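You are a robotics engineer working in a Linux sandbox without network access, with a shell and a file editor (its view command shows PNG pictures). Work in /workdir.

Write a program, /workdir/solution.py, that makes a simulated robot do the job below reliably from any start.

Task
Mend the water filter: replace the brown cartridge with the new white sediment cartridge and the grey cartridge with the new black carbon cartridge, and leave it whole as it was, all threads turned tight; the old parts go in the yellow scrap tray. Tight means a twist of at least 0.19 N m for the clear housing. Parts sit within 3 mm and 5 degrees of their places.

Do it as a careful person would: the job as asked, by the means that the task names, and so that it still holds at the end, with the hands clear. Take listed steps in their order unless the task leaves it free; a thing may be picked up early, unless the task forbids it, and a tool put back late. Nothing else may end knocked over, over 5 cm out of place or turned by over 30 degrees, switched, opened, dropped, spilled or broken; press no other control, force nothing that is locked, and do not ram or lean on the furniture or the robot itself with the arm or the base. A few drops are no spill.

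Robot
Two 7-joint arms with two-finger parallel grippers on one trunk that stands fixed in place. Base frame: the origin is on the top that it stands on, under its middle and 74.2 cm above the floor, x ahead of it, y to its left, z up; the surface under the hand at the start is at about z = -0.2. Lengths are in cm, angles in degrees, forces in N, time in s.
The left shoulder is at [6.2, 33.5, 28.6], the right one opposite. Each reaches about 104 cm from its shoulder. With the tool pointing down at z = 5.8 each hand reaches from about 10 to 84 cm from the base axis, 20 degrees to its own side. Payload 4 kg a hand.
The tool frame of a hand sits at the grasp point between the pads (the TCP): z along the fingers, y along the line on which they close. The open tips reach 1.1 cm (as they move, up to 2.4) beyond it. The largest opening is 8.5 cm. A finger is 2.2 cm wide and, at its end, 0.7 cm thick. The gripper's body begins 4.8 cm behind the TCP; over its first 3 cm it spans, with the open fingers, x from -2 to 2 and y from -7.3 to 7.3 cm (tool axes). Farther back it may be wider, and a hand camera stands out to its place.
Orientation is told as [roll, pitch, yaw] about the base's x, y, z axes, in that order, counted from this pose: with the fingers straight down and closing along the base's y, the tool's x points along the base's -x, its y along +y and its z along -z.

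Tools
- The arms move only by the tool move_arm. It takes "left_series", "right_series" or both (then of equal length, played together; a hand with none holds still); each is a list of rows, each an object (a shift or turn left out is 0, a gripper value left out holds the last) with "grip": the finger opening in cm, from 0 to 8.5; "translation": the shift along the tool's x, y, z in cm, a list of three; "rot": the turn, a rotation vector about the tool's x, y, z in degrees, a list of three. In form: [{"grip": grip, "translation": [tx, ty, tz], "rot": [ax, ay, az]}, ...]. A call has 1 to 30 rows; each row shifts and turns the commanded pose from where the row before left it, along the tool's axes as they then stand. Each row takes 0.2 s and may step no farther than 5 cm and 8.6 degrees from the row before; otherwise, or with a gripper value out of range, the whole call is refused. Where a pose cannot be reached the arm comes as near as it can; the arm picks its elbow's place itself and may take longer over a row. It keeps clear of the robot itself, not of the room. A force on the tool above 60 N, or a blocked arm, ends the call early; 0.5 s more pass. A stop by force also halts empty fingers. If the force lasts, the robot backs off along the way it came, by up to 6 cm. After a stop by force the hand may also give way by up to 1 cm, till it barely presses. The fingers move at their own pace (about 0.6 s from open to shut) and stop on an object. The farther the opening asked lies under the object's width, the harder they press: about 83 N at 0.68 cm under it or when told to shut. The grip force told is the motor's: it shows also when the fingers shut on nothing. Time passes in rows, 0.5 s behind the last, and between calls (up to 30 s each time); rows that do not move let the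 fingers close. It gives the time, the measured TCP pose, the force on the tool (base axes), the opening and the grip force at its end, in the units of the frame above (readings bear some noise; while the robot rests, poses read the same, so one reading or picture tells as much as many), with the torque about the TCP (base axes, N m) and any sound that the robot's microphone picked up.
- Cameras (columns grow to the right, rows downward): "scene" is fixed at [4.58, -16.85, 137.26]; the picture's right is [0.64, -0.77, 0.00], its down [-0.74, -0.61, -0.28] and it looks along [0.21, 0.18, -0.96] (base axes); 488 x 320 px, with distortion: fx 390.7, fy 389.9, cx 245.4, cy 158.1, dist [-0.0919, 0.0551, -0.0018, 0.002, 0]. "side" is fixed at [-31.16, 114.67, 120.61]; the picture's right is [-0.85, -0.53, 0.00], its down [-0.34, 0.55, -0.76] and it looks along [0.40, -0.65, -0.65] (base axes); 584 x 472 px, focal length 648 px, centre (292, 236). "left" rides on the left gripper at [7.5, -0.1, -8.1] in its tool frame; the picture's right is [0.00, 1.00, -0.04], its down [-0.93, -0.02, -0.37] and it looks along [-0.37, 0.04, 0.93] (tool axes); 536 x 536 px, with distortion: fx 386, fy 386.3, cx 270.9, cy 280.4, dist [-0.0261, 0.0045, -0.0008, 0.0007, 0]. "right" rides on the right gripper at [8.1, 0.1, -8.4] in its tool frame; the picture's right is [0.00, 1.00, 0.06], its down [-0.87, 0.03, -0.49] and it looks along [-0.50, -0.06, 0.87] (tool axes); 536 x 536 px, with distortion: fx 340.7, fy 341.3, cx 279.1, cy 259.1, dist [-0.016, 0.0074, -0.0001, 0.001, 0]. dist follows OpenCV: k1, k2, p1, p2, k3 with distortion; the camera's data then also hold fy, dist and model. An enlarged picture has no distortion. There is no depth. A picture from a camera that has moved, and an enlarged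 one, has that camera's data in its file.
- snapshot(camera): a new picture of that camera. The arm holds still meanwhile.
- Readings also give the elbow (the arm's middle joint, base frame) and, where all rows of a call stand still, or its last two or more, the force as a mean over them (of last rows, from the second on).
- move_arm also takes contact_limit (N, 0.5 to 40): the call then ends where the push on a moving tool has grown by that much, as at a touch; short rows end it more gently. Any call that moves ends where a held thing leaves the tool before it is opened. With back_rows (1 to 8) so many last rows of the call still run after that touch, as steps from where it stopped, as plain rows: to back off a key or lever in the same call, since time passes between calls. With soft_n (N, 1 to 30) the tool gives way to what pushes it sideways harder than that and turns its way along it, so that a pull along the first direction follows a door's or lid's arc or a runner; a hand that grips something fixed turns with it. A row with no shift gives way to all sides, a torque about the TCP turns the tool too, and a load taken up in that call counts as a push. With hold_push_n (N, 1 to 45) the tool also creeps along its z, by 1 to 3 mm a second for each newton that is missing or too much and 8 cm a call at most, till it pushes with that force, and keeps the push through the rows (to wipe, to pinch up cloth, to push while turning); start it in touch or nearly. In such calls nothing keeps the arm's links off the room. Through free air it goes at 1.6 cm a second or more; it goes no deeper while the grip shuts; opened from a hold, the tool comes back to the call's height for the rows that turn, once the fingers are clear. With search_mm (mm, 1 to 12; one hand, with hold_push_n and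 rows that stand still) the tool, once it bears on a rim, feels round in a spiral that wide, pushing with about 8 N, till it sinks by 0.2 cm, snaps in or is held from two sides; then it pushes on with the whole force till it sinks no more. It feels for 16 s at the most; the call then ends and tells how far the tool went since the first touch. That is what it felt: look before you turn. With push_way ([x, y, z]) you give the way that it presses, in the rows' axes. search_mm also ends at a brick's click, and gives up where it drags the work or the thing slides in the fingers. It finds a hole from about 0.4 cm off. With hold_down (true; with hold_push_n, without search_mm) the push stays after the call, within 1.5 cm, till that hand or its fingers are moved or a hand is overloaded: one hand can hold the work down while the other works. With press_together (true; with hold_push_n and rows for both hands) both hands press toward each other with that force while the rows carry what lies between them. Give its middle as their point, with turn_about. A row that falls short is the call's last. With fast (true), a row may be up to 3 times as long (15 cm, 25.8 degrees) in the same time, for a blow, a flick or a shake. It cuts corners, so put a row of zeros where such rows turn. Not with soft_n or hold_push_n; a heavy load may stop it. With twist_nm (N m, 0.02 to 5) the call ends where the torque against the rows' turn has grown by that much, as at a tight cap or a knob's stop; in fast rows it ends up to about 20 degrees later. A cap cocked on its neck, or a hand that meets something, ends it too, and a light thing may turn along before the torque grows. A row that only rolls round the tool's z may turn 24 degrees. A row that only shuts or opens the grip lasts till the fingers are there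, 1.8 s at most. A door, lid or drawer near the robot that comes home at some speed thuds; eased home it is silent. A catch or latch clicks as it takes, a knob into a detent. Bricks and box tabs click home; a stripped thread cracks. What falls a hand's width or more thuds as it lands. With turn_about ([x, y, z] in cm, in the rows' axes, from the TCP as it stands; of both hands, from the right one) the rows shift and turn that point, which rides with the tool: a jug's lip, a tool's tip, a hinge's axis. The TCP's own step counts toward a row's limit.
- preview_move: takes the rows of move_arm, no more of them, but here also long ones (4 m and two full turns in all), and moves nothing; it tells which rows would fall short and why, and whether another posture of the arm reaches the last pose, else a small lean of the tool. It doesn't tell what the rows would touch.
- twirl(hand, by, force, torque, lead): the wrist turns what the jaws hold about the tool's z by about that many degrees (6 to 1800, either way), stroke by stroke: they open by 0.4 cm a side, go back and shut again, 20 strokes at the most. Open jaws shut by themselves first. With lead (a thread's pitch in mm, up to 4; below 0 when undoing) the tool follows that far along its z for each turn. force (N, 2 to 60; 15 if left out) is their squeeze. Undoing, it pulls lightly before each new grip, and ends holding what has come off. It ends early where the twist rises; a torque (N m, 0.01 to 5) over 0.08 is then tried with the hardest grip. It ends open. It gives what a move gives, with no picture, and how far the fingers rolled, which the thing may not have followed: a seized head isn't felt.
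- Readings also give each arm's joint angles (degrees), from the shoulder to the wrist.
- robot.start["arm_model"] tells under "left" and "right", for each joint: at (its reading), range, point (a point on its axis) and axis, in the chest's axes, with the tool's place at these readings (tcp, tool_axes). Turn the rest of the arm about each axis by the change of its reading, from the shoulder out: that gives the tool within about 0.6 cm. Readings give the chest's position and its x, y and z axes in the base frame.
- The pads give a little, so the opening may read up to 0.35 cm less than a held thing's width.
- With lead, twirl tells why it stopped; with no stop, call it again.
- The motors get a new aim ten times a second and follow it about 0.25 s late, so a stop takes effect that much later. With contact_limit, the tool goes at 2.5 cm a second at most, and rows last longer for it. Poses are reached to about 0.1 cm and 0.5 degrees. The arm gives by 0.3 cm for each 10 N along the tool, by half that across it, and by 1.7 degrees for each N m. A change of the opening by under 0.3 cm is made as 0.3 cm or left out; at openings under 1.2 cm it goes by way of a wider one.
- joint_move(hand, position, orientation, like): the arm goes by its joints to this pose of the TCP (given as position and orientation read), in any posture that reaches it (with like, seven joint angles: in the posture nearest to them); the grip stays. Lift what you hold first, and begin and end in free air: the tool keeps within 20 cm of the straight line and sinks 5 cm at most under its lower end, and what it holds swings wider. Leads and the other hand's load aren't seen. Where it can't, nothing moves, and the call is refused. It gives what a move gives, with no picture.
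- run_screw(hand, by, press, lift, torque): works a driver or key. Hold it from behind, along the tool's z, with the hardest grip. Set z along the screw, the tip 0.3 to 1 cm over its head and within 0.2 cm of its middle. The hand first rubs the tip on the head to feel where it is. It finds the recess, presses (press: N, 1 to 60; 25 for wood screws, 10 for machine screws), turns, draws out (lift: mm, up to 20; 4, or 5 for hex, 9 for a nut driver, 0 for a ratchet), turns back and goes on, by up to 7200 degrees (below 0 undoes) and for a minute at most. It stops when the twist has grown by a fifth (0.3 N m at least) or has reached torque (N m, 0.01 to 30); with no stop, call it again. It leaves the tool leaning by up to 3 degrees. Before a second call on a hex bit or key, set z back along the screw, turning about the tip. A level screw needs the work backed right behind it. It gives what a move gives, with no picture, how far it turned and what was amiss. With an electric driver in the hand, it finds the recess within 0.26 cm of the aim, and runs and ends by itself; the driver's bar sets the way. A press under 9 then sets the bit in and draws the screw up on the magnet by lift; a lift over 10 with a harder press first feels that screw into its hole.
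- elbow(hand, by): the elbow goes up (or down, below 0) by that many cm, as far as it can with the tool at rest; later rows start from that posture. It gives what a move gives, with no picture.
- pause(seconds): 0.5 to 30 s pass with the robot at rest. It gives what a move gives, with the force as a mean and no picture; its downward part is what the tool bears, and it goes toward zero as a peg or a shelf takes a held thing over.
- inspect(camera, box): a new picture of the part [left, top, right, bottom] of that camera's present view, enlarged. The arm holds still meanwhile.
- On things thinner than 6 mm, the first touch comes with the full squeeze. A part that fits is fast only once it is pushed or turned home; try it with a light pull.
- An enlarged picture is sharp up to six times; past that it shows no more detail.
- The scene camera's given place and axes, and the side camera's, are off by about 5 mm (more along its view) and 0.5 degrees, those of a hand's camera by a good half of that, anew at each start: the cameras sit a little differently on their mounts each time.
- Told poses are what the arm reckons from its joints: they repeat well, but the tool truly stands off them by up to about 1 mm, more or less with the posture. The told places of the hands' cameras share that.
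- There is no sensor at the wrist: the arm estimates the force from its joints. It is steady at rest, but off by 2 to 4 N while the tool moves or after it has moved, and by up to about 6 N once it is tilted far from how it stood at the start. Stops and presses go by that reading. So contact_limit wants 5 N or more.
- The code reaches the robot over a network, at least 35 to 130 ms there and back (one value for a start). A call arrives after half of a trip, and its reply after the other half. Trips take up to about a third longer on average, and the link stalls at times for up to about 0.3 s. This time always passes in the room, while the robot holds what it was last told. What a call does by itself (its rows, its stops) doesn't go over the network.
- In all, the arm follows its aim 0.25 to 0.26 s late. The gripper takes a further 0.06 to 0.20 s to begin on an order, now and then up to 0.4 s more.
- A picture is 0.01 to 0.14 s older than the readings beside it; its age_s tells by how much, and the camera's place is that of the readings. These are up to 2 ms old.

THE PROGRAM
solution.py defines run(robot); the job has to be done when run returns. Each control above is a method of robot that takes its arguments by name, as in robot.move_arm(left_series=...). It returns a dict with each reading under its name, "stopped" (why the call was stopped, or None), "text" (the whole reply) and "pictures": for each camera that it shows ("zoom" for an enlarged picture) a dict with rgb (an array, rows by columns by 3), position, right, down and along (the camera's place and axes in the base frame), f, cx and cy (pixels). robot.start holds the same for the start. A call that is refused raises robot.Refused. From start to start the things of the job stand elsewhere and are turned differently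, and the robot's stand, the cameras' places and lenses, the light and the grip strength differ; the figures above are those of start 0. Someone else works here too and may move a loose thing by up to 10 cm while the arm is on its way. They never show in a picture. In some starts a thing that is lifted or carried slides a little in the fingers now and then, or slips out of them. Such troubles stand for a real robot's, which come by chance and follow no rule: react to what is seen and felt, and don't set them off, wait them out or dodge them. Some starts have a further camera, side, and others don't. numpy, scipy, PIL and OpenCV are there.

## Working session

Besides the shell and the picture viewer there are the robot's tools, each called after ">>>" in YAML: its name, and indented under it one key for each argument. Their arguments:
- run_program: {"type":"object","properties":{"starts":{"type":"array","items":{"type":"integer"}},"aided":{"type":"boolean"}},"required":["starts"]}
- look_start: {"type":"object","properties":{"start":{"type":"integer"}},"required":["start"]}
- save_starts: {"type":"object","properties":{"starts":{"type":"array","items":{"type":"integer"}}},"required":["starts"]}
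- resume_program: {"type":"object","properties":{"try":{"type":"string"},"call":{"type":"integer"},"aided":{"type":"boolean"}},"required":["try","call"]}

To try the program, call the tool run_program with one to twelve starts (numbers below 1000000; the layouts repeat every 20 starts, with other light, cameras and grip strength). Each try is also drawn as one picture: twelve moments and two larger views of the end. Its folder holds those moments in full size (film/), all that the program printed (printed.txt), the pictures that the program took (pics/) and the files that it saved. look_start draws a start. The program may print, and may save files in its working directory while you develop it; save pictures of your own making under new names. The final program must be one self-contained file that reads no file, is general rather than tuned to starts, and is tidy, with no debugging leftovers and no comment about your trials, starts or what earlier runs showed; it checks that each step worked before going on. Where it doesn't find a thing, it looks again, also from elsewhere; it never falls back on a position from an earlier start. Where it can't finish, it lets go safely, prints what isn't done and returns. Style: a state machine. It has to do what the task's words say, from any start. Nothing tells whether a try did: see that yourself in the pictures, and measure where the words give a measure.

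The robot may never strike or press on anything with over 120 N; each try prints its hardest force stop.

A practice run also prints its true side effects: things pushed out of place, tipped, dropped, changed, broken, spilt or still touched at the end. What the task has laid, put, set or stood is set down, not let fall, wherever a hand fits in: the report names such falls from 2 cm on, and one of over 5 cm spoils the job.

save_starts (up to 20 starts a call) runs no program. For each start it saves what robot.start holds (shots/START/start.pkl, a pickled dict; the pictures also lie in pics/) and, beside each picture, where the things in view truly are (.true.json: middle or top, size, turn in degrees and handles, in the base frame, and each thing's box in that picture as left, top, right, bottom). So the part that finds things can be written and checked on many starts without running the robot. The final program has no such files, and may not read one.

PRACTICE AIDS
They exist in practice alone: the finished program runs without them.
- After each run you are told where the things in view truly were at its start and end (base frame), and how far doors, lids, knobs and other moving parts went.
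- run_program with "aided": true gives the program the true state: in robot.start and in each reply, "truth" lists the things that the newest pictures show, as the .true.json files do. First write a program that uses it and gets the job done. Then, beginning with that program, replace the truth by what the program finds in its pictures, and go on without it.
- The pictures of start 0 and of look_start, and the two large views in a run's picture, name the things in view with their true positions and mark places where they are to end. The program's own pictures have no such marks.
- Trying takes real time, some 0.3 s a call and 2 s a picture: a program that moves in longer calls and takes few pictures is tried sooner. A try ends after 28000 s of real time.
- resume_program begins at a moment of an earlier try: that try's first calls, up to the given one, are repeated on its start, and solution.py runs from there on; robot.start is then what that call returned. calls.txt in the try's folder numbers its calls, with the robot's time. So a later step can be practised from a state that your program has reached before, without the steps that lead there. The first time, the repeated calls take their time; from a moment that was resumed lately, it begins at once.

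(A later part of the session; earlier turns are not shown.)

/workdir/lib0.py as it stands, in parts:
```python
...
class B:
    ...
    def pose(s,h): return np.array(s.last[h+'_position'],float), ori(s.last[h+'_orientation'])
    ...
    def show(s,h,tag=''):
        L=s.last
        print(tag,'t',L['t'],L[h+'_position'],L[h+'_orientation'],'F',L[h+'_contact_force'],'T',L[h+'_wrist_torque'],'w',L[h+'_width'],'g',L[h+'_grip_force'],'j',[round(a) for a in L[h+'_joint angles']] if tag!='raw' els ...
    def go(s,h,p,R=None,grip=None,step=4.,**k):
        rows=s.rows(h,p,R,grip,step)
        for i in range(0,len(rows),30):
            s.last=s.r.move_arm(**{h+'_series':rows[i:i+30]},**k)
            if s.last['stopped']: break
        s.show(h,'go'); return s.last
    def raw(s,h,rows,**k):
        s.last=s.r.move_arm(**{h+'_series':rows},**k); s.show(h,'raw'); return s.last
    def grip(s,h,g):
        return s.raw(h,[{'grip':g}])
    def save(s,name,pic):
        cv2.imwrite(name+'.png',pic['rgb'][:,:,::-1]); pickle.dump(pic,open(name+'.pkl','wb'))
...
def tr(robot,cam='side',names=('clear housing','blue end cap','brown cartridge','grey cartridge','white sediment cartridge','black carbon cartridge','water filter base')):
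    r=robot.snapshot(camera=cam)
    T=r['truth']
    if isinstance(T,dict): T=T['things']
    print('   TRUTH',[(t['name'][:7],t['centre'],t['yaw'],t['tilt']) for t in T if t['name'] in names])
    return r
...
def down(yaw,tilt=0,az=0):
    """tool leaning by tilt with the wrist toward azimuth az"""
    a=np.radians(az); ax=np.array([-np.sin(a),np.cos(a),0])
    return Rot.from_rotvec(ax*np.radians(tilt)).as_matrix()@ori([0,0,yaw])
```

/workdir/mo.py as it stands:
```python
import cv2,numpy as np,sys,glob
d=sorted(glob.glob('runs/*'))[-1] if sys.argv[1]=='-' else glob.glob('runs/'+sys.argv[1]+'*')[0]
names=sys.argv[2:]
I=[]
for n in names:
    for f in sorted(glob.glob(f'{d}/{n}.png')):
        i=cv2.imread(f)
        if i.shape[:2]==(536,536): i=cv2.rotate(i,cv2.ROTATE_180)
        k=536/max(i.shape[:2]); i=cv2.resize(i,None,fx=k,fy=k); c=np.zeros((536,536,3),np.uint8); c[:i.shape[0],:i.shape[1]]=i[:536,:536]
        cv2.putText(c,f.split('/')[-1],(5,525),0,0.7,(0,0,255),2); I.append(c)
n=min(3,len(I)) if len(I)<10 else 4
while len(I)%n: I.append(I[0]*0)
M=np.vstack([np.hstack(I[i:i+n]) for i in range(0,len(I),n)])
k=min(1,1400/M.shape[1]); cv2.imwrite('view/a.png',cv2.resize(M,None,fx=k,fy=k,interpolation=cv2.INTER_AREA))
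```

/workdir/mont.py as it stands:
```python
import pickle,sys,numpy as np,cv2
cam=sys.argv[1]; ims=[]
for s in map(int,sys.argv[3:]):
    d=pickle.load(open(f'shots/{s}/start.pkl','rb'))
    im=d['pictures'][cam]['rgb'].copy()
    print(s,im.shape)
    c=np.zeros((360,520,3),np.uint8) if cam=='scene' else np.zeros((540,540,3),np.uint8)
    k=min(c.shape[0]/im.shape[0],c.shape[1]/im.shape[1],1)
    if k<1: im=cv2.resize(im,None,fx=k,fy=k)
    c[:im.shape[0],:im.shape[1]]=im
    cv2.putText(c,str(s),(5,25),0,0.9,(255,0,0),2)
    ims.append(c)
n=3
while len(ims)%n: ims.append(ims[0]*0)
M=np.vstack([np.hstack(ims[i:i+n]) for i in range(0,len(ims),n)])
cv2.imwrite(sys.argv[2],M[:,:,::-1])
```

>>> resume_program:
  try: "006_start0"
  call: 44
  aided: true

```text
start 0: the program ran to its end; ended at 81 s after 23 calls; force stops 0; side effects: wf base is still touched; wf cap0 is still touched; picture: runs/007_start0/film.png
truly, at the start (base frame, cm): white sediment cartridge middle [32.7, 34.4, 5.2], turned -34.0 degrees; black carbon cartridge middle [51.3, 29.2, 4.2], turned -144.0 degrees; blue end cap middle [36.8, 7.7, 14.2], turned -87.0 degrees; clear housing middle [36.8, 7.7, 10.5], turned 164.0 degrees; blue end cap middle [37.3, -2.5, 14.2], turned -87.0 degrees; clear housing middle [37.3, -2.5, 10.4], turned -18.0 degrees; brown cartridge middle [36.8, 7.7, 8.9], turned -87.0 degrees; grey cartridge middle [37.3, -2.5, 8.9], turned -87.0 degrees; scrap top [30.2, -20.8, 1.2], turned 71.0 degrees; water filter leaflet middle [55.3, 0.5, 13.1], turned -94.0 degrees; water filter base middle [37.1, 1.5, 7.7], turned -87.0 degrees; yellow scrap tray middle [30.2, -20.8, 2.0], turned 71.0 degrees; grey board middle [30.7, 3.5, 0.3], turned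 -94.0 degrees
truly, at the end (base frame, cm): white sediment cartridge middle [32.8, 34.4, 5.2], turned -34.0 degrees; black carbon cartridge middle [51.3, 29.2, 4.2], turned -144.0 degrees; blue end cap middle [36.6, 7.6, 19.1], turned -87.0 degrees; clear housing middle [24.1, 22.0, 6.6], turned 84.0 degrees; blue end cap middle [37.2, -2.5, 14.2], turned -87.0 degrees; clear housing middle [37.2, -2.5, 10.4], turned -18.0 degrees; brown cartridge middle [36.6, 7.6, 8.9], turned -87.0 degrees; grey cartridge middle [37.2, -2.5, 8.9], turned -87.0 degrees; scrap top [30.2, -20.8, 1.2], turned 71.0 degrees; water filter base middle [37.0, 1.5, 7.7], turned -87.0 degrees; grey board middle [30.7, 3.5, 0.3], turned -94.0 degrees; water filter leaflet middle [55.3, 0.5, 13.1], turned -94.0 degrees; yellow scrap tray middle [30.2, -20.8, 2.0], turned 71.0 degrees
6, 2.12, 10.19] [45.1, 0.2, -79.9] F [0.3, -1.0, 0.7] T [0.17, 0.27, 0.15] w 0.0 g 64.5 j [-70, -41, -142, 131, 94, 18, -73] STOP None []
go t 63.6 [32.84, 2.19, 7.39] [45.1, 0.2, -80.0] F [-0.8, -0.5, -0.3] T [0.15, 0.07, -0.04] w 0.0 g 63.6 j [-80, -45, -147, 131, 115, 21, -92] STOP None []
raw t 66.7 [32.79, 2.23, 6.48] [45.5, 0.4, -80.1] F [-8.3, -2.9, 23.6] T [0.03, -0.3, -0.06] w 0.0 g 63.5 j  STOP None []
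go t 67.5 [36.67, 7.66, 15.92] [0.1, -0.2, -89.8] F [1.0, 0.6, -0.3] T [0.09, 0.08, -0.07] w 4.52 g 0.0 j [57, 23, 23, 109, -12, 50, -118] STOP None []
raw t 69.4 [36.65, 7.64, 15.86] [0.0, 0.1, -90.2] F [1.5, 0.7, 0.3] T [0.09, 0.05, -0.08] w 2.96 g 81.2 j  STOP None []
raw t 70.7 [36.65, 7.64, 15.87] [0.0, 0.1, -90.2] F [2.3, 0.0, -5.3] T [0.06, 0.0, -0.08] w 2.96 g 80.1 j  STOP None []
[-8.2, -2.8, 23.6]
raw t 71.5 [36.65, 7.64, 15.87] [0.0, 0.1, -90.2] F [3.1, -0.7, -11.6] T [0.05, 0.0, -0.08] w 2.96 g 80.8 j  STOP None []
[-8.2, -2.7, 23.7]
raw t 73.1 [36.67, 7.64, 16.47] [0.0, 0.1, -90.2] F [-0.8, 0.2, 0.6] T [0.27, -0.27, -0.13] w 2.96 g 80.8 j  STOP None ['heard: pop']
[-7.8, -2.7, 23.1]
   TRUTH [('blue en', [36.6, 7.6, 14.8], -87.0, 0), ('blue en', [37.2, -2.6, 14.2], -87.0, 0), ('water f', [37.0, 1.5, 7.7], -87.0, 0)]
raw t 74.8 [36.62, 7.66, 16.71] [0.0, 0.1, -90.2] F [-0.7, -0.1, -0.1] T [0.3, -0.29, -0.14] w 2.96 g 80.6 j  STOP None []
[-7.8, -2.7, 23.2]
raw t 75.6 [36.62, 7.66, 16.93] [0.0, 0.0, -90.2] F [-0.5, -0.2, -0.5] T [0.41, -0.26, -0.18] w 2.96 g 81.4 j  STOP None []
[-7.8, -2.7, 23.1]
raw t 76.4 [36.67, 7.6, 17.09] [0.0, 0.1, -90.1] F [-0.4, 0.3, -0.2] T [0.36, -0.22, -0.11] w 2.96 g 80.8 j  STOP None []
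[-7.8, -2.6, 23.3]
   TRUTH [('blue en', [36.6, 7.6, 15.4], -87.0, 0), ('blue en', [37.2, -2.6, 14.2], -87.0, 0), ('water f', [37.0, 1.5, 7.7], -87.0, 0)]
raw t 77.4 [36.67, 7.63, 17.3] [0.0, 0.1, -90.1] F [-0.2, -0.4, 0.0] T [0.49, -0.1, -0.17] w 2.96 g 80.7 j  STOP None []
[-7.7, -2.7, 23.2]
raw t 78.2 [36.63, 7.62, 17.55] [0.0, 0.0, -90.1] F [-0.2, -0.1, -0.4] T [0.43, -0.09, -0.12] w 2.96 g 81.5 j  STOP None []
[-7.7, -2.7, 23.1]
raw t 79.0 [36.64, 7.64, 17.75] [0.0, 0.0, -90.1] F [-0.2, 0.2, -0.1] T [0.36, -0.23, -0.12] w 2.96 g 80.8 j  STOP None []
[-7.6, -2.6, 23.1]
   TRUTH [('blue en', [36.6, 7.6, 16.1], -87.0, 0), ('blue en', [37.2, -2.6, 14.2], -87.0, 0), ('water f', [37.0, 1.5, 7.7], -87.0, 0)]
raw t 81.0 [36.62, 7.6, 20.72] [0.0, 0.0, -90.2] F [0.7, -0.8, -0.8] T [0.37, 0.11, 0.06] w 2.96 g 81.0 j  STOP None []
```

```bash
cd /workdir; python3 mo.py - 'a?'; cat $(ls -d runs/* | tail -1)/printed.txt | head -4 | cut -c1-300
```

```text
go t 62.6 [29.76, 2.12, 10.19] [45.1, 0.2, -79.9] F [0.3, -1.0, 0.7] T [0.17, 0.27, 0.15] w 0.0 g 64.5 j [-70, -41, -142, 131, 94, 18, -73] STOP None []
go t 63.6 [32.84, 2.19, 7.39] [45.1, 0.2, -80.0] F [-0.8, -0.5, -0.3] T [0.15, 0.07, -0.04] w 0.0 g 63.6 j [-80, -45, -147, 131, 115, 21, -92] STOP None []
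raw t 66.7 [32.79, 2.23, 6.48] [45.5, 0.4, -80.1] F [-8.3, -2.9, 23.6] T [0.03, -0.3, -0.06] w 0.0 g 63.5 j  STOP None []
go t 67.5 [36.67, 7.66, 15.92] [0.1, -0.2, -89.8] F [1.0, 0.6, -0.3] T [0.09, 0.08, -0.07] w 4.52 g 0.0 j [57, 23, 23, 109, -12, 50, -118] STOP None []
```

View /workdir/view/a.png

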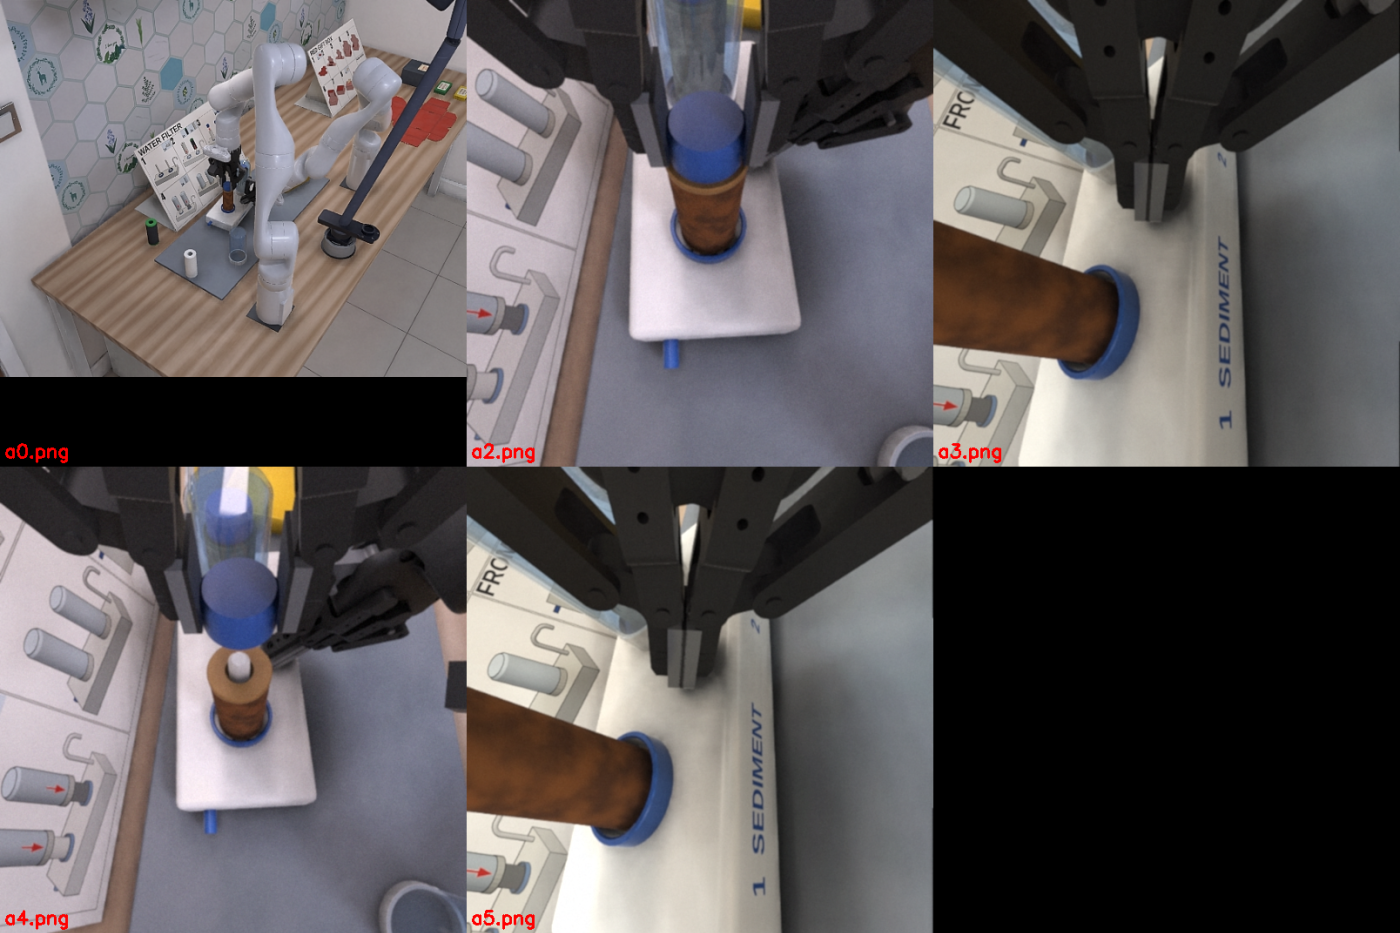

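```bash
cd /workdir; cat >> lib0.py <<'E'
def fine(b,h,p,R,n=3):
    for i in range(n): b.go(h,p,R)
E
cat lib0.py > solution.py; cat >> solution.py <<'E'
def run(robot):
    b=B(robot); h='left'
    x,y=36.62,7.62
    R=down(270)
    b.go(h,[43,20,21],R)
    b.go(h,[43,20,4.5],R)
    b.go(h,[43,20,2],step=0.2,contact_limit=5)
    b.grip(h,5)
    b.go(h,[43,20,21],R)
    b.go(h,[x,y,20],R)
    b.save('a0',robot.snapshot(camera='left')['pictures']['left'])
    fine(b,h,[x,y,12.5],R)
    b.grip(h,3.0)
    for i in range(4):
        b.raw(h,[{'translation':[0,0,-0.2]}])
    b.go(h,[x,y,24],R,step=1)
    b.save('a1',robot.snapshot(camera='left')['pictures']['left'])
    b.save('a2',robot.snapshot(camera='right')['pictures']['right'])
    p,Rr=b.pose('right')
    b.go('right',p+[0,0,2]); b.go('right',p+[-8,0,12],grip=8.5)
    b.save('a3',robot.snapshot(camera='right')['pictures']['right'])
    b.go(h,[42,42,24],R); b.go(h,[42,42,9],R);b.go(h,[42,42,7],step=0.2,contact_limit=5); b.grip(h,6)
    b.go(h,[42,42,20],R); b.go(h,[32.75,34.4,20],R); fine(b,h,[32.75,34.4,8.8],R,2); b.grip(h,3)
    b.go(h,[32.75,34.4,24],R);fine(b,h,[x,y,23.5],R)
    b.save('a4',robot.snapshot(camera='right')['pictures']['right'])
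    b.save('a5',robot.snapshot(camera='left')['pictures']['left'])
    tr(robot,'left',names=('white sediment cartridge','water filter base'))
    b.go(h,[x,y,11],R,step=0.5,contact_limit=6)
    tr(robot,'left',names=('white sediment cartridge','water filter base'))
    b.raw(h,[{}]*10,hold_push_n=20)
    tr(robot,'left',names=('white sediment cartridge','water filter base'))
E
```

```text
(no output)
```

>>> resume_program:
  try: "007_start0"
  call: 65
  aided: true

```text
start 0: the program ran to its end; ended at 138 s after 41 calls; force stops 0; side effects: wf sediment is still touched; picture: runs/008_start0/film.png
truly, at the start (base frame, cm): white sediment cartridge middle [32.7, 34.4, 5.2], turned -34.0 degrees; black carbon cartridge middle [51.3, 29.2, 4.2], turned -144.0 degrees; blue end cap middle [36.8, 7.7, 14.2], turned -87.0 degrees; clear housing middle [36.8, 7.7, 10.5], turned 164.0 degrees; blue end cap middle [37.3, -2.5, 14.2], turned -87.0 degrees; clear housing middle [37.3, -2.5, 10.4], turned -18.0 degrees; brown cartridge middle [36.8, 7.7, 8.9], turned -87.0 degrees; grey cartridge middle [37.3, -2.5, 8.9], turned -87.0 degrees; scrap top [30.2, -20.8, 1.2], turned 71.0 degrees; water filter leaflet middle [55.3, 0.5, 13.1], turned -94.0 degrees; water filter base middle [37.1, 1.5, 7.7], turned -87.0 degrees; yellow scrap tray middle [30.2, -20.8, 2.0], turned 71.0 degrees; grey board middle [30.7, 3.5, 0.3], turned -94.0 degrees
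truly, at the end (base frame, cm): white sediment cartridge middle [36.7, 7.6, 8.9], turned -33.0 degrees; black carbon cartridge middle [51.3, 29.2, 4.2], turned -144.0 degrees; blue end cap middle [43.0, 19.9, 1.7], turned -75.0 degrees; clear housing middle [24.2, 22.0, 6.6], turned 84.0 degrees; blue end cap middle [37.2, -2.5, 14.2], turned -87.0 degrees; clear housing middle [37.2, -2.5, 10.4], turned -18.0 degrees; brown cartridge middle [42.0, 42.1, 4.2], turned -88.0 degrees; grey cartridge middle [37.2, -2.5, 8.9], turned -87.0 degrees; scrap top [30.3, -20.8, 1.2], turned 71.0 degrees; water filter base middle [37.0, 1.5, 7.7], turned -87.0 degrees; grey board middle [30.8, 3.5, 0.3], turned -94.0 degrees; water filter leaflet middle [55.3, 0.5, 13.1], turned -94.0 degrees; yellow scrap tray middle [30.3, -20.8, 2.0], turned 71.0 degrees
 -25, 38, -51] STOP None []
go t 113.7 [41.99, 42.05, 7.84] [0.0, 0.1, -89.9] F [-0.3, -0.4, 0.0] T [0.23, -0.11, 0.16] w 3.36 g 29.6 j [8, 31, 30, 120, -26, 36, -50] STOP stopped in row 10 (left hand): the force on the tool changed by as much as was asked; the commanded pose now lies on the row's line, as far along as the tool got []
raw t 115.0 [41.99, 42.05, 7.83] [0.0, 0.1, -89.9] F [0.0, -0.5, -0.5] T [0.26, -0.13, 0.17] w 6.08 g 0.0 j  STOP None []
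go t 117.2 [41.98, 42.06, 19.9] [0.0, 0.2, -89.9] F [0.0, -0.3, -0.7] T [0.25, 0.0, 0.04] w 6.08 g 0.2 j [16, 18, 39, 111, -13, 56, -61] STOP None []
go t 118.4 [32.74, 34.38, 20.09] [0.0, -0.1, -90.3] F [0.5, 0.7, 0.3] T [0.06, -0.03, 0.0] w 6.08 g 0.1 j [31, 2, 36, 126, -2, 52, -83] STOP None []
go t 119.8 [32.69, 34.46, 8.78] [0.0, -0.2, -89.8] F [0.9, 0.3, 1.3] T [0.1, -0.01, 0.08] w 6.08 g 0.0 j [20, 20, 29, 137, -22, 27, -62] STOP None []
go t 120.6 [32.75, 34.33, 8.74] [-0.1, -0.2, -89.9] F [0.6, 0.1, 0.8] T [0.13, -0.01, 0.12] w 6.08 g 0.1 j [20, 20, 29, 137, -22, 27, -62] STOP None []
raw t 122.5 [32.79, 34.32, 8.89] [-0.2, -0.1, -89.9] F [0.5, 0.3, 4.4] T [0.15, 0.06, 0.12] w 3.52 g 40.9 j  STOP None []
go t 124.0 [32.61, 34.41, 23.97] [0.0, 0.0, -90.3] F [0.9, -0.3, -1.2] T [0.09, 0.01, 0.26] w 3.52 g 41.5 j [34, -2, 36, 122, 1, 60, -88] STOP None []
go t 126.7 [36.81, 7.69, 23.46] [0.3, -0.1, -89.8] F [-0.2, -0.3, -0.7] T [0.28, -0.07, 0.04] w 3.52 g 41.1 j [55, 17, 21, 102, -6, 62, -123] STOP None []
go t 127.5 [36.56, 7.62, 23.53] [0.0, 0.3, -89.9] F [1.1, 0.6, -0.8] T [0.18, 0.13, 0.11] w 3.52 g 40.1 j [56, 17, 21, 101, -6, 63, -123] STOP None []
go t 129.1 [36.64, 7.58, 23.48] [-0.4, 0.0, -90.3] F [1.2, 0.5, -0.8] T [0.19, 0.13, 0.13] w 3.52 g 40.8 j [55, 17, 20, 101, -7, 63, -122] STOP None []
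   TRUTH [('white s', [36.6, 7.7, 19.8], -34.0, 0), ('water f', [37.0, 1.5, 7.7], -87.0, 0)]
go t 135.0 [36.67, 7.53, 12.56] [0.3, -0.1, -89.8] F [-0.4, 0.6, 0.6] T [0.1, -0.15, 0.09] w 3.52 g 40.4 j [53, 26, 18, 112, -11, 44, -118] STOP stopped in row 24 (left hand): the force on the tool changed by as much as was asked; the commanded pose now lies on the row's line, as far along as the tool got []
   TRUTH [('white s', [36.6, 7.6, 8.9], -33.0, 1), ('water f', [37.0, 1.5, 7.7], -87.0, 0)]
raw t 137.8 [36.74, 7.5, 12.53] [0.0, -0.2, -89.8] F [-1.9, 4.9, 20.4] T [0.19, 0.16, 0.04] w 3.52 g 40.7 j  STOP None []
   TRUTH [('white s', [36.7, 7.6, 8.9], -33.0, 0), ('water f', [37.0, 1.5, 7.7], -87.0, 0)]
```

```bash
cd /workdir; python3 mo.py - 'a?'; cat $(ls -d runs/* | tail -1)/printed.txt | head -16 | cut -c1-130; tail -2 runs/007*/calls.txt
```

```text
go t 82.4 [43.04, 20.07, 20.98] [-0.1, 0.0, -90.2] F [-1.4, -0.5, 0.3] T [0.35, -0.35, 0.17] w 2.96 g 80.6 j [40, 18, 28, 106, -10
go t 84.0 [42.98, 19.96, 4.44] [0.0, 0.0, -89.7] F [0.1, -0.1, 0.5] T [0.28, -0.01, 0.29] w 2.92 g 75.5 j [33, 36, 19, 117, -22, 3
go t 86.4 [43.01, 19.98, 3.31] [0.0, 0.0, -89.7] F [0.2, -0.2, 0.6] T [0.27, 0.06, 0.38] w 2.92 g 75.0 j [32, 37, 18, 117, -23, 29
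raw t 87.6 [43.01, 19.98, 3.33] [0.0, 0.0, -89.7] F [0.1, -0.2, 0.7] T [0.27, 0.05, 0.38] w 5.04 g 0.3 j  STOP None []
go t 90.0 [43.06, 19.93, 20.86] [0.0, 0.0, -89.7] F [0.6, 0.1, 0.3] T [0.24, 0.06, 0.14] w 5.04 g 0.1 j [41, 19, 28, 106, -10, 58,
go t 92.2 [36.53, 7.74, 20.11] [0.0, 0.0, -90.2] F [0.9, 0.4, 0.7] T [0.1, 0.07, -0.03] w 5.04 g 0.1 j [58, 19, 24, 106, -9, 57, -
go t 93.5 [36.64, 7.65, 12.57] [0.0, 0.1, -90.2] F [-0.3, -0.2, 0.8] T [0.29, -0.11, 0.09] w 5.04 g 0.0 j [55, 26, 22, 112, -14, 4
go t 94.3 [36.66, 7.62, 12.46] [0.0, 0.0, -90.2] F [-0.1, 0.2, 0.3] T [0.2, -0.02, 0.14] w 5.04 g 0.0 j [55, 27, 21, 112, -14, 44,
go t 95.1 [36.56, 7.6, 12.45] [0.0, 0.0, -89.7] F [-0.3, 0.2, 0.6] T [0.21, -0.1, 0.09] w 5.04 g 0.1 j [55, 27, 22, 112, -14, 44, 
raw t 96.2 [36.6, 7.62, 12.49] [0.2, 0.0, -89.7] F [0.3, 0.8, 0.5] T [0.1, -0.06, 0.09] w 3.36 g 29.5 j  STOP None []
raw t 97.0 [36.61, 7.59, 12.69] [0.2, 0.0, -89.7] F [0.3, 0.7, 0.0] T [0.13, -0.05, 0.15] w 3.36 g 30.0 j  STOP None []
raw t 97.8 [36.62, 7.59, 12.9] [0.2, 0.0, -89.7] F [-0.5, 0.1, 0.0] T [0.1, -0.2, 0.15] w 3.36 g 29.7 j  STOP None []
raw t 98.6 [36.59, 7.58, 13.08] [0.2, 0.0, -89.7] F [0.0, 0.3, -0.3] T [0.03, -0.23, 0.2] w 3.36 g 30.5 j  STOP None []
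raw t 99.5 [36.6, 7.6, 13.29] [0.2, 0.0, -89.6] F [0.4, 0.4, -0.1] T [0.04, -0.17, 0.16] w 3.36 g 29.1 j  STOP None []
go t 102.3 [36.56, 7.62, 23.98] [-0.2, -0.3, -90.2] F [-0.7, -0.6, -0.4] T [0.29, -0.25, -0.05] w 3.36 g 30.1 j [58, 16, 24, 101, 
go t 103.6 [32.84, 2.16, 7.39] [44.8, 0.1, -79.8] F [-2.1, -0.8, -0.7] T [0.08, -0.08, 0.06] w 0.0 g 63.7 j [-80, -45, -147, 131, 
66 81.1 s snapshot
67 81.2 s snapshot
```

View /workdir/view/a.png

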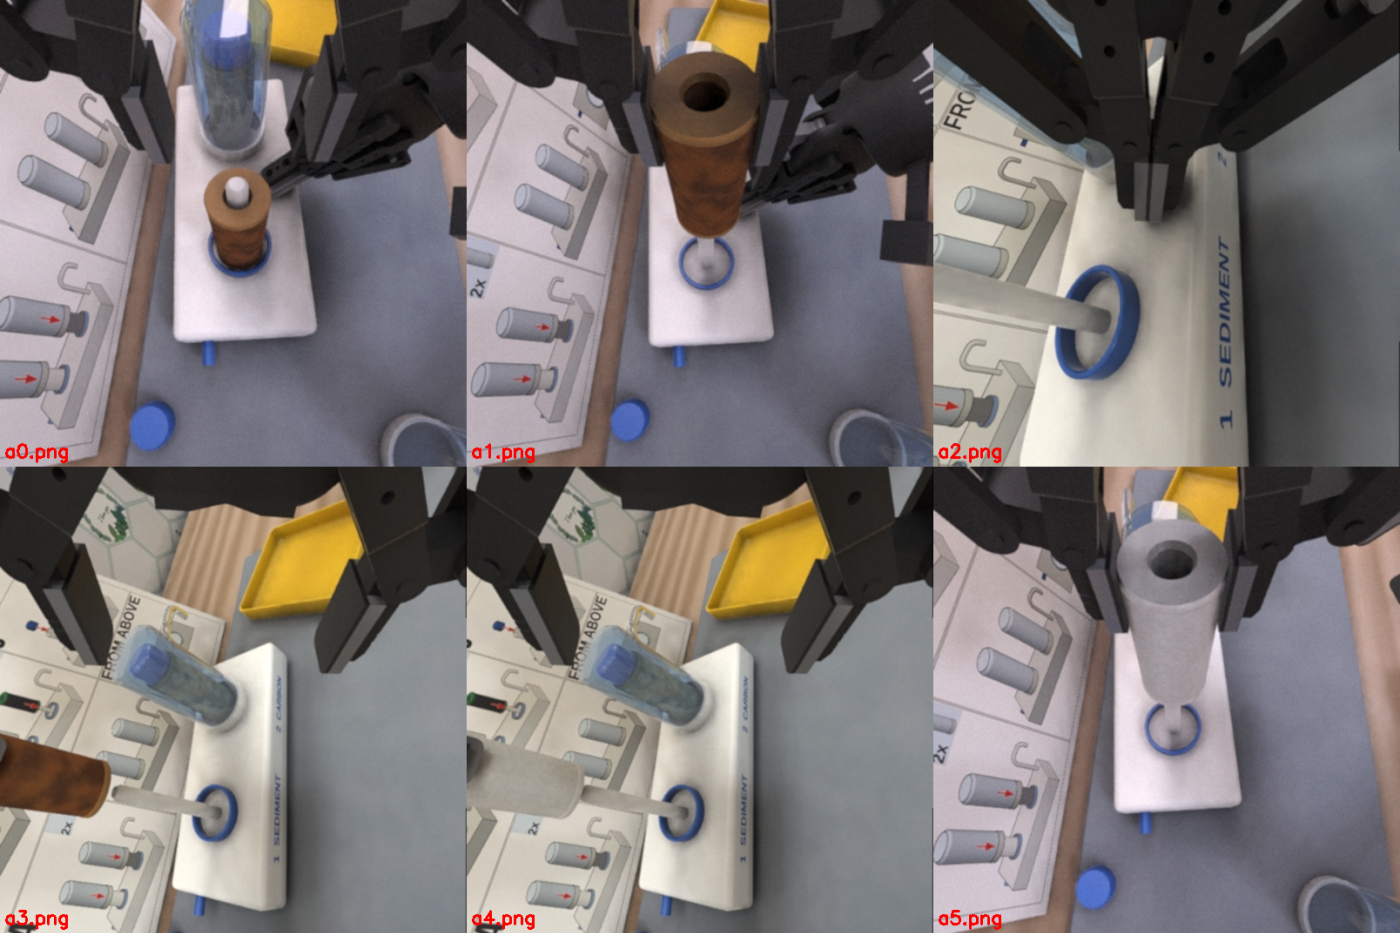

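```bash
cd /workdir; tail -1 runs/008*/calls.txt; cat lib0.py > solution.py; cat >> solution.py <<'E'
def run(robot):
    b=B(robot); h='left'
    x,y=36.62,7.62
    R=down(270)
    b.raw(h,[{'translation':[0,0,-0.1]}])
    b.grip(h,5)
    b.go(h,[x,y,21],R)
    b.go(h,[43,19.95,21],R)
    fine(b,h,[43,19.95,3.35],R,1)
    b.grip(h,2.2)
    b.go(h,[43,20,21],R)
    b.go(h,[x,y,18.5],R)
    b.go(h,[x,y,14],R,step=0.2,contact_limit=6)
    N=('blue end cap','water filter base')
    tr(robot,'left',names=N)
    b.raw(h,[{}]*6,hold_push_n=10)
    tr(robot,'left',names=N)
    b.raw(h,[{}]*6,hold_push_n=18)
    tr(robot,'left',names=N)
    b.raw(h,[{}]*6,hold_push_n=30)
    tr(robot,'left',names=N)
    b.grip(h,5); b.go(h,[x,y,21],R);
    b.go(h,[24.15,22,20],down(180),grip=8.5)
    b.go(h,[24.15,22,10.35],down(180)); b.grip(h,4.7)
    b.go(h,[24.15,22,27],down(180))
    R=down(200)
    b.go(h,[x,y,27],R)
    b.go(h,[x,y,17],R,step=0.5,contact_limit=6)
    b.go(h,[x,y,13],R,step=0.2,contact_limit=6)
    N=('clear housing','water filter base')
    tr(robot,'left',names=N)
    b.save('a0',robot.snapshot(camera='right')['pictures']['right'])
    for i in range(3):
        b.last=robot.twirl(hand='left',by=720,force=30,lead=3,torque=0.27); b.show('left','twirl')
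        tr(robot,'left',names=N)
        if b.last['stopped']: break
    b.save('a1',robot.snapshot(camera='right')['pictures']['right'])
E
cat > pr.sh <<'E'
#!/bin/bash
cat $(ls -d /workdir/runs/* | tail -1)/printed.txt
E
chmod +x pr.sh
```

```text
106 137.9 s snapshot
```

>>> resume_program:
  try: "008_start0"
  call: 105
  aided: true

```text
start 0: the program ran to its end; ended at 255 s after 32 calls; force stops 0; side effects: the hand isn't clear of wf housing0; picture: runs/009_start0/film.png
truly, at the start (base frame, cm): white sediment cartridge middle [32.7, 34.4, 5.2], turned -34.0 degrees; black carbon cartridge middle [51.3, 29.2, 4.2], turned -144.0 degrees; blue end cap middle [36.8, 7.7, 14.2], turned -87.0 degrees; clear housing middle [36.8, 7.7, 10.5], turned 164.0 degrees; blue end cap middle [37.3, -2.5, 14.2], turned -87.0 degrees; clear housing middle [37.3, -2.5, 10.4], turned -18.0 degrees; brown cartridge middle [36.8, 7.7, 8.9], turned -87.0 degrees; grey cartridge middle [37.3, -2.5, 8.9], turned -87.0 degrees; scrap top [30.2, -20.8, 1.2], turned 71.0 degrees; water filter leaflet middle [55.3, 0.5, 13.1], turned -94.0 degrees; water filter base middle [37.1, 1.5, 7.7], turned -87.0 degrees; yellow scrap tray middle [30.2, -20.8, 2.0], turned 71.0 degrees; grey board middle [30.7, 3.5, 0.3], turned -94.0 degrees
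truly, at the end (base frame, cm): white sediment cartridge middle [36.1, 7.7, 8.9], turned -40.0 degrees; black carbon cartridge middle [51.3, 29.2, 4.2], turned -144.0 degrees; blue end cap middle [36.2, 7.8, 14.2], turned -93.0 degrees; clear housing middle [36.2, 7.8, 10.3], turned 15.0 degrees; blue end cap middle [35.5, -2.4, 14.2], turned -94.0 degrees; clear housing middle [35.5, -2.4, 10.4], turned -25.0 degrees; brown cartridge middle [42.0, 42.2, 4.2], turned -90.0 degrees; grey cartridge middle [35.4, -2.4, 8.9], turned -94.0 degrees; scrap top [30.3, -20.8, 1.2], turned 71.0 degrees; water filter base middle [35.7, 1.6, 7.7], turned -94.0 degrees; grey board middle [30.8, 3.5, 0.3], turned -94.0 degrees; water filter leaflet middle [55.3, 0.5, 13.1], turned -94.0 degrees; yellow scrap tray middle [30.3, -20.8, 2.0], turned 71.0 degrees
-3.8, 5.8, 31.1] T [0.13, 0.49, 0.22] w 2.96 g 80.8 j  STOP None []
   TRUTH [('blue en', [36.7, 7.6, 14.2], -86.0, 0), ('blue en', [37.2, -2.5, 14.2], -87.0, 0), ('water f', [37.0, 1.5, 7.7], -87.0, 0)]
raw t 157.0 [36.73, 7.61, 15.83] [-0.5, -0.1, -90.1] F [0.1, 0.9, 0.0] T [-0.15, 0.15, 0.2] w 5.0 g 0.1 j  STOP None []
go t 158.1 [36.49, 7.68, 19.71] [0.3, -0.2, -90.1] F [-0.5, 0.0, 0.0] T [0.03, -0.27, 0.12] w 5.0 g 0.1 j [55, 19, 20, 106, -8, 56, -121] STOP None []
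go t 161.1 [24.03, 21.98, 19.93] [0.1, 0.1, -179.9] F [0.3, 0.2, -0.8] T [0.31, -0.33, -0.03] w 8.52 g 0.1 j [45, -5, 12, 134, 1, 51, -33] STOP None []
go t 162.4 [24.18, 21.97, 10.35] [-0.1, -0.1, -179.8] F [0.8, -0.7, 0.4] T [0.33, 0.11, 0.19] w 8.52 g 0.0 j [42, 11, 12, 144, -5, 25, -25] STOP None []
raw t 164.2 [24.2, 21.97, 10.38] [0.0, 0.0, -179.8] F [0.4, -0.7, 0.3] T [0.33, 0.06, 0.18] w 5.32 g 48.9 j  STOP None []
go t 165.8 [24.05, 22.08, 26.98] [-0.2, 0.0, 179.9] F [-0.6, 0.5, -0.8] T [0.45, -0.1, 0.03] w 5.28 g 46.6 j [47, -12, 13, 124, 3, 68, -36] STOP None []
go t 168.2 [36.64, 7.62, 27.05] [0.1, -0.1, -159.9] F [-0.8, 1.1, -0.8] T [0.2, -0.16, 0.19] w 5.24 g 43.8 j [48, 14, 11, 97, -3, 69, -56] STOP None []
go t 173.7 [36.71, 7.48, 16.9] [0.1, -0.1, -159.9] F [0.2, -0.3, -0.3] T [0.17, -0.05, 0.18] w 5.24 g 43.4 j [47, 22, 10, 108, -5, 51, -55] STOP None []
go t 177.2 [36.61, 7.6, 14.65] [0.0, 0.0, -160.0] F [-0.6, 0.1, -0.2] T [0.15, 0.03, -0.08] w 5.24 g 43.3 j [48, 24, 12, 110, -6, 47, -53] STOP stopped in row 14 (left hand): the force on the tool changed by as much as was asked; the commanded pose now lies on the row's line, as far along as the tool got []
   TRUTH [('clear h', [36.6, 7.6, 10.9], 97.0, 0), ('clear h', [37.2, -2.6, 10.4], -18.0, 0), ('water f', [37.0, 1.4, 7.7], -87.0, 0)]
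twirl t 227.6 [36.3, 7.85, 14.21] [-0.6, -0.3, 19.9] F [0.9, 0.4, 0.7] T [0.08, -0.03, 0.06] w 6.52 g 0.1 j [8, 30, -44, 110, 28, 50, 93] STOP None ['fingers rolled: 720.0', 'strokes: 5']
   TRUTH [('clear h', [36.2, 7.8, 10.4], 174.0, 0), ('clear h', [37.0, -2.3, 10.4], -16.0, 0), ('water f', [36.7, 1.7, 7.7], -85.0, 0)]
twirl t 254.5 [36.18, 7.86, 14.17] [-0.7, 1.4, 100.8] F [0.3, -0.2, -0.5] T [0.23, -0.2, 0.1] w 6.48 g 0.1 j [22, 25, -23, 112, 13, 44, 27] STOP the twist at the wrist rose to the torque asked for ['fingers rolled: 139.0', 'strokes: 4']
   TRUTH [('clear h', [36.2, 7.8, 10.3], 15.0, 0), ('clear h', [35.5, -2.4, 10.4], -25.0, 0), ('water f', [35.7, 1.6, 7.7], -94.0, 0)]
```

```bash
cd /workdir; ./pr.sh | head -17 | cut -c1-170
```

```text
raw t 134.2 [36.7, 7.46, 12.69] [0.1, -0.1, -89.9] F [-0.7, 1.6, 15.7] T [0.27, 0.17, 0.14] w 3.52 g 47.0 j  STOP None []
raw t 135.9 [36.68, 7.47, 12.68] [0.1, -0.1, -89.9] F [0.3, -0.4, 0.4] T [0.22, -0.13, 0.15] w 4.96 g 0.1 j  STOP None []
go t 137.2 [36.54, 7.67, 20.29] [0.1, -0.1, -89.9] F [0.6, 0.0, -0.6] T [0.22, 0.02, 0.08] w 4.96 g 0.0 j [55, 19, 20, 105, -8, 57, -122] STOP None []
go t 138.8 [43.02, 19.96, 21.04] [0.0, -0.1, -89.9] F [1.1, -0.5, -0.3] T [0.2, -0.14, -0.07] w 4.96 g 0.1 j [37, 18, 24, 105, -8, 58, -100] STOP None []
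go t 140.6 [43.0, 19.93, 3.27] [0.1, 0.2, -90.3] F [-0.1, -0.4, -0.1] T [0.18, -0.11, 0.04] w 4.96 g 0.2 j [31, 37, 16, 117, -20, 28, -90] STOP None []
raw t 142.3 [43.05, 19.92, 3.32] [0.2, 0.2, -90.3] F [0.6, -0.1, 0.0] T [0.17, -0.04, 0.03] w 2.96 g 81.5 j  STOP None []
go t 144.1 [43.05, 20.02, 21.08] [-0.2, 0.1, -89.9] F [-0.6, 0.0, 0.5] T [0.25, -0.15, 0.16] w 2.96 g 81.4 j [38, 18, 25, 105, -9, 59, -100] STOP None []
go t 145.5 [36.6, 7.63, 18.41] [0.3, 0.0, -90.2] F [0.2, -0.2, 0.1] T [0.3, 0.0, -0.05] w 2.96 g 81.0 j [55, 20, 20, 107, -8, 54, -121] STOP None []
go t 149.4 [36.67, 7.63, 15.97] [0.3, -0.1, -90.2] F [0.4, 0.1, 1.6] T [0.01, 0.14, 0.22] w 2.96 g 81.1 j [54, 23, 20, 109, -10, 49, -119] STOP stopped in row 16 (left ha
   TRUTH [('blue en', [36.6, 7.6, 14.4], -86.0, 0), ('blue en', [37.2, -2.5, 14.2], -87.0, 0), ('water f', [37.0, 1.5, 7.7], -87.0, 0)]
raw t 151.3 [36.71, 7.6, 15.95] [-0.1, -0.3, -90.1] F [0.7, 1.4, 8.7] T [-0.07, 0.16, 0.2] w 2.96 g 80.6 j  STOP None []
   TRUTH [('blue en', [36.6, 7.6, 14.3], -86.0, 1), ('blue en', [37.2, -2.5, 14.2], -87.0, 0), ('water f', [37.0, 1.5, 7.7], -87.0, 0)]
raw t 153.3 [36.73, 7.62, 15.86] [-0.7, -0.2, -90.1] F [-0.3, 3.8, 17.5] T [0.01, 0.57, 0.21] w 2.96 g 81.5 j  STOP None ['heard: snap']
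   TRUTH [('blue en', [36.7, 7.6, 14.2], -86.0, 0), ('blue en', [37.2, -2.5, 14.2], -87.0, 0), ('water f', [37.0, 1.5, 7.7], -87.0, 0)]
raw t 155.2 [36.73, 7.62, 15.85] [-0.5, -0.2, -90.1] F [-3.8, 5.8, 31.1] T [0.13, 0.49, 0.22] w 2.96 g 80.8 j  STOP None []
   TRUTH [('blue en', [36.7, 7.6, 14.2], -86.0, 0), ('blue en', [37.2, -2.5, 14.2], -87.0, 0), ('water f', [37.0, 1.5, 7.7], -87.0, 0)]
raw t 157.0 [36.73, 7.61, 15.83] [-0.5, -0.1, -90.1] F [0.1, 0.9, 0.0] T [-0.15, 0.15, 0.2] w 5.0 g 0.1 j  STOP None []
```

```bash
cd /workdir; cat > t1.py <<'E'
import pickle,numpy as np,cv2
from scipy.spatial.transform import Rotation as Rot
np.set_printoptions(precision=2,suppress=True,linewidth=200)
print(cv2.__version__,hasattr(cv2,'SIFT_create'))
def fk(m,q):
    R=np.eye(3);t=np.zeros(3);P=[];A=[]
    for a,p,q0,qi in zip(m['axis'],m['point'],m['at'],q):
        a=np.array(a);p=np.array(p)
        P.append(R@p+t);A.append(R@a)
        r=Rot.from_rotvec(a*np.radians(qi-q0)).as_matrix()
        t=t+R@(p-r@p);R=R@r
    return np.array(P),np.array(A),R@m['tcp']+t,R@np.array(m['tool_axes']).T
for s in (0,10,16):
    d=pickle.load(open(f'shots/{s}/start.pkl','rb'))
    print(d['chest position'])
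    for h in('left','right'):
        P,A,t,R=fk(d['arm_model'][h],np.zeros(7))
        if s==0: print(h,'\n',np.hstack([P,A]),t,'\n',R)
        else: print(P[1],t)
for s in list(range(0,40)):
    d=pickle.load(open(f'shots/{s}/start.pkl','rb'))
    o=[]
    for h in ('left','right'):
        R=Rot.from_euler('xyz',d[h+'_orientation'],degrees=True).as_matrix()@np.diag([-1,1,-1.])
        c=d['pictures'][h]; o+=[R.T@(c['position']-d[h+'_position']),R.T@c['along'],c['f']]
    if s%20 in(0,1,2,10,11,16):print(s,d['pictures']['scene']['position'],d['pictures']['scene']['f'],*o)
E
python3 t1.py; python3 mont.py side view/a.png 10 30 6 7 9 2 >/dev/null
```

```text
4.12.0 True
[0.0, -0.0, 28.56]
left 
 [[  6.    33.   -12.83   0.     0.    -1.  ]
 [  6.    33.54   0.     0.     1.     0.  ]
 [  6.    34.17  21.04  -0.    -0.     1.  ]
 [  6.    33.54  42.08   0.     1.     0.  ]
 [  6.    32.9   62.92  -0.     0.     1.  ]
 [  6.    32.88  73.51  -0.     1.     0.  ]
 [  6.    32.87  90.25  -0.    -0.     1.  ]] [  6.    32.87 104.46] 
 [[-1. -0. -0.]
 [ 0. -1. -0.]
 [-0.  0.  1.]]
right 
 [[  6.   -33.   -12.83   0.     0.     1.  ]
 [  6.   -33.53   0.    -0.     1.     0.  ]
 [  6.   -34.18  21.04  -0.    -0.    -1.  ]
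 [  6.   -33.54  42.08   0.     1.    -0.  ]
 [  6.   -32.9   62.92  -0.     0.    -1.  ]
 [  5.99 -32.89  73.52  -0.     1.    -0.  ]
 [  6.   -32.87  90.27  -0.    -0.    -1.  ]] [  6.   -32.87 104.47] 
 [[-1.  0.  0.]
 [-0. -1.  0.]
 [ 0.  0.  1.]]
[-0.01, -0.01, 28.59]
[ 6.   33.54  0.  ] [  6.    32.87 104.46]
[  6.   -33.54   0.  ] [  6.   -32.87 104.47]
[-0.01, 0.01, 28.59]
[ 6.   33.54  0.  ] [  5.98  32.86 104.46]
[  6.   -33.53   0.  ] [  6.   -32.87 104.47]
0 [  4.58 -16.85 137.26] 390.7 [ 7.39 -0.1  -8.12] [-0.37  0.04  0.93] 386.0 [ 8.19  0.06 -8.35] [-0.5  -0.06  0.87] 340.7
1 [ -4.47   4.17 104.72] 356.2 [ 8.07  0.57 -8.34] [-0.38  0.    0.92] 400.1 [ 7.78  0.59 -8.57] [-0.48  0.07  0.88] 333.8
2 [ 37.94 -17.41 107.83] 296.2 [ 8.17  0.12 -8.48] [-0.36 -0.04  0.93] 397.1 [ 7.69 -0.06 -8.5 ] [-0.38  0.03  0.92] 353.4
10 [ 58.27   2.67 106.53] 288.4 [ 8.03 -0.25 -8.48] [-0.37  0.01  0.93] 337.8 [ 8.43  0.53 -8.35] [-0.45  0.06  0.89] 412.9
11 [ 17.28   4.   109.55] 398.6 [ 7.37  0.34 -8.11] [-0.47  0.01  0.88] 424.5 [ 8.12 -0.59 -8.51] [-0.41 -0.06  0.91] 376.4
16 [ 26.94 -26.55 102.86] 336.8 [ 7.81  0.   -8.62] [-0.48  0.02  0.87] 354.5 [ 7.83 -0.49 -8.33] [-0.42 -0.03  0.91] 411.2
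20 [  6.92  24.62 101.21] 402.6 [ 8.08 -0.34 -8.45] [-0.49 -0.03  0.87] 343.1 [ 8.   -0.57 -7.94] [-0.42 -0.03  0.91] 390.6
21 [ 24.05 -17.28 109.83] 354.8 [ 8.12  0.47 -8.11] [-0.39 -0.01  0.92] 378.2 [ 8.03  0.5  -8.58] [-0.36  0.04  0.93] 381.3
22 [ 32.08 -24.15 106.53] 305.0 [ 7.83 -0.39 -8.43] [-0.47  0.04  0.88] 366.2 [ 7.53 -0.48 -7.88] [-0.45  0.01  0.89] 358.0
30 [ 57.34 -12.45 107.63] 313.1 [ 7.43 -0.44 -8.5 ] [-0.42  0.01  0.91] 405.3 [ 7.65 -0.03 -8.36] [-0.41 -0.05  0.91] 350.3
31 [-11.44  12.26 137.35] 410.7 [ 8.11 -0.4  -8.12] [-0.39  0.07  0.92] 370.3 [ 7.86 -0.16 -8.51] [-0.5  -0.06  0.86] 332.7
36 [ 14.6   -2.68 101.05] 324.7 [ 7.7   0.37 -8.14] [-0.37  0.    0.93] 406.4 [ 7.98 -0.55 -7.9 ] [-0.5   0.02  0.86] 418.4
```

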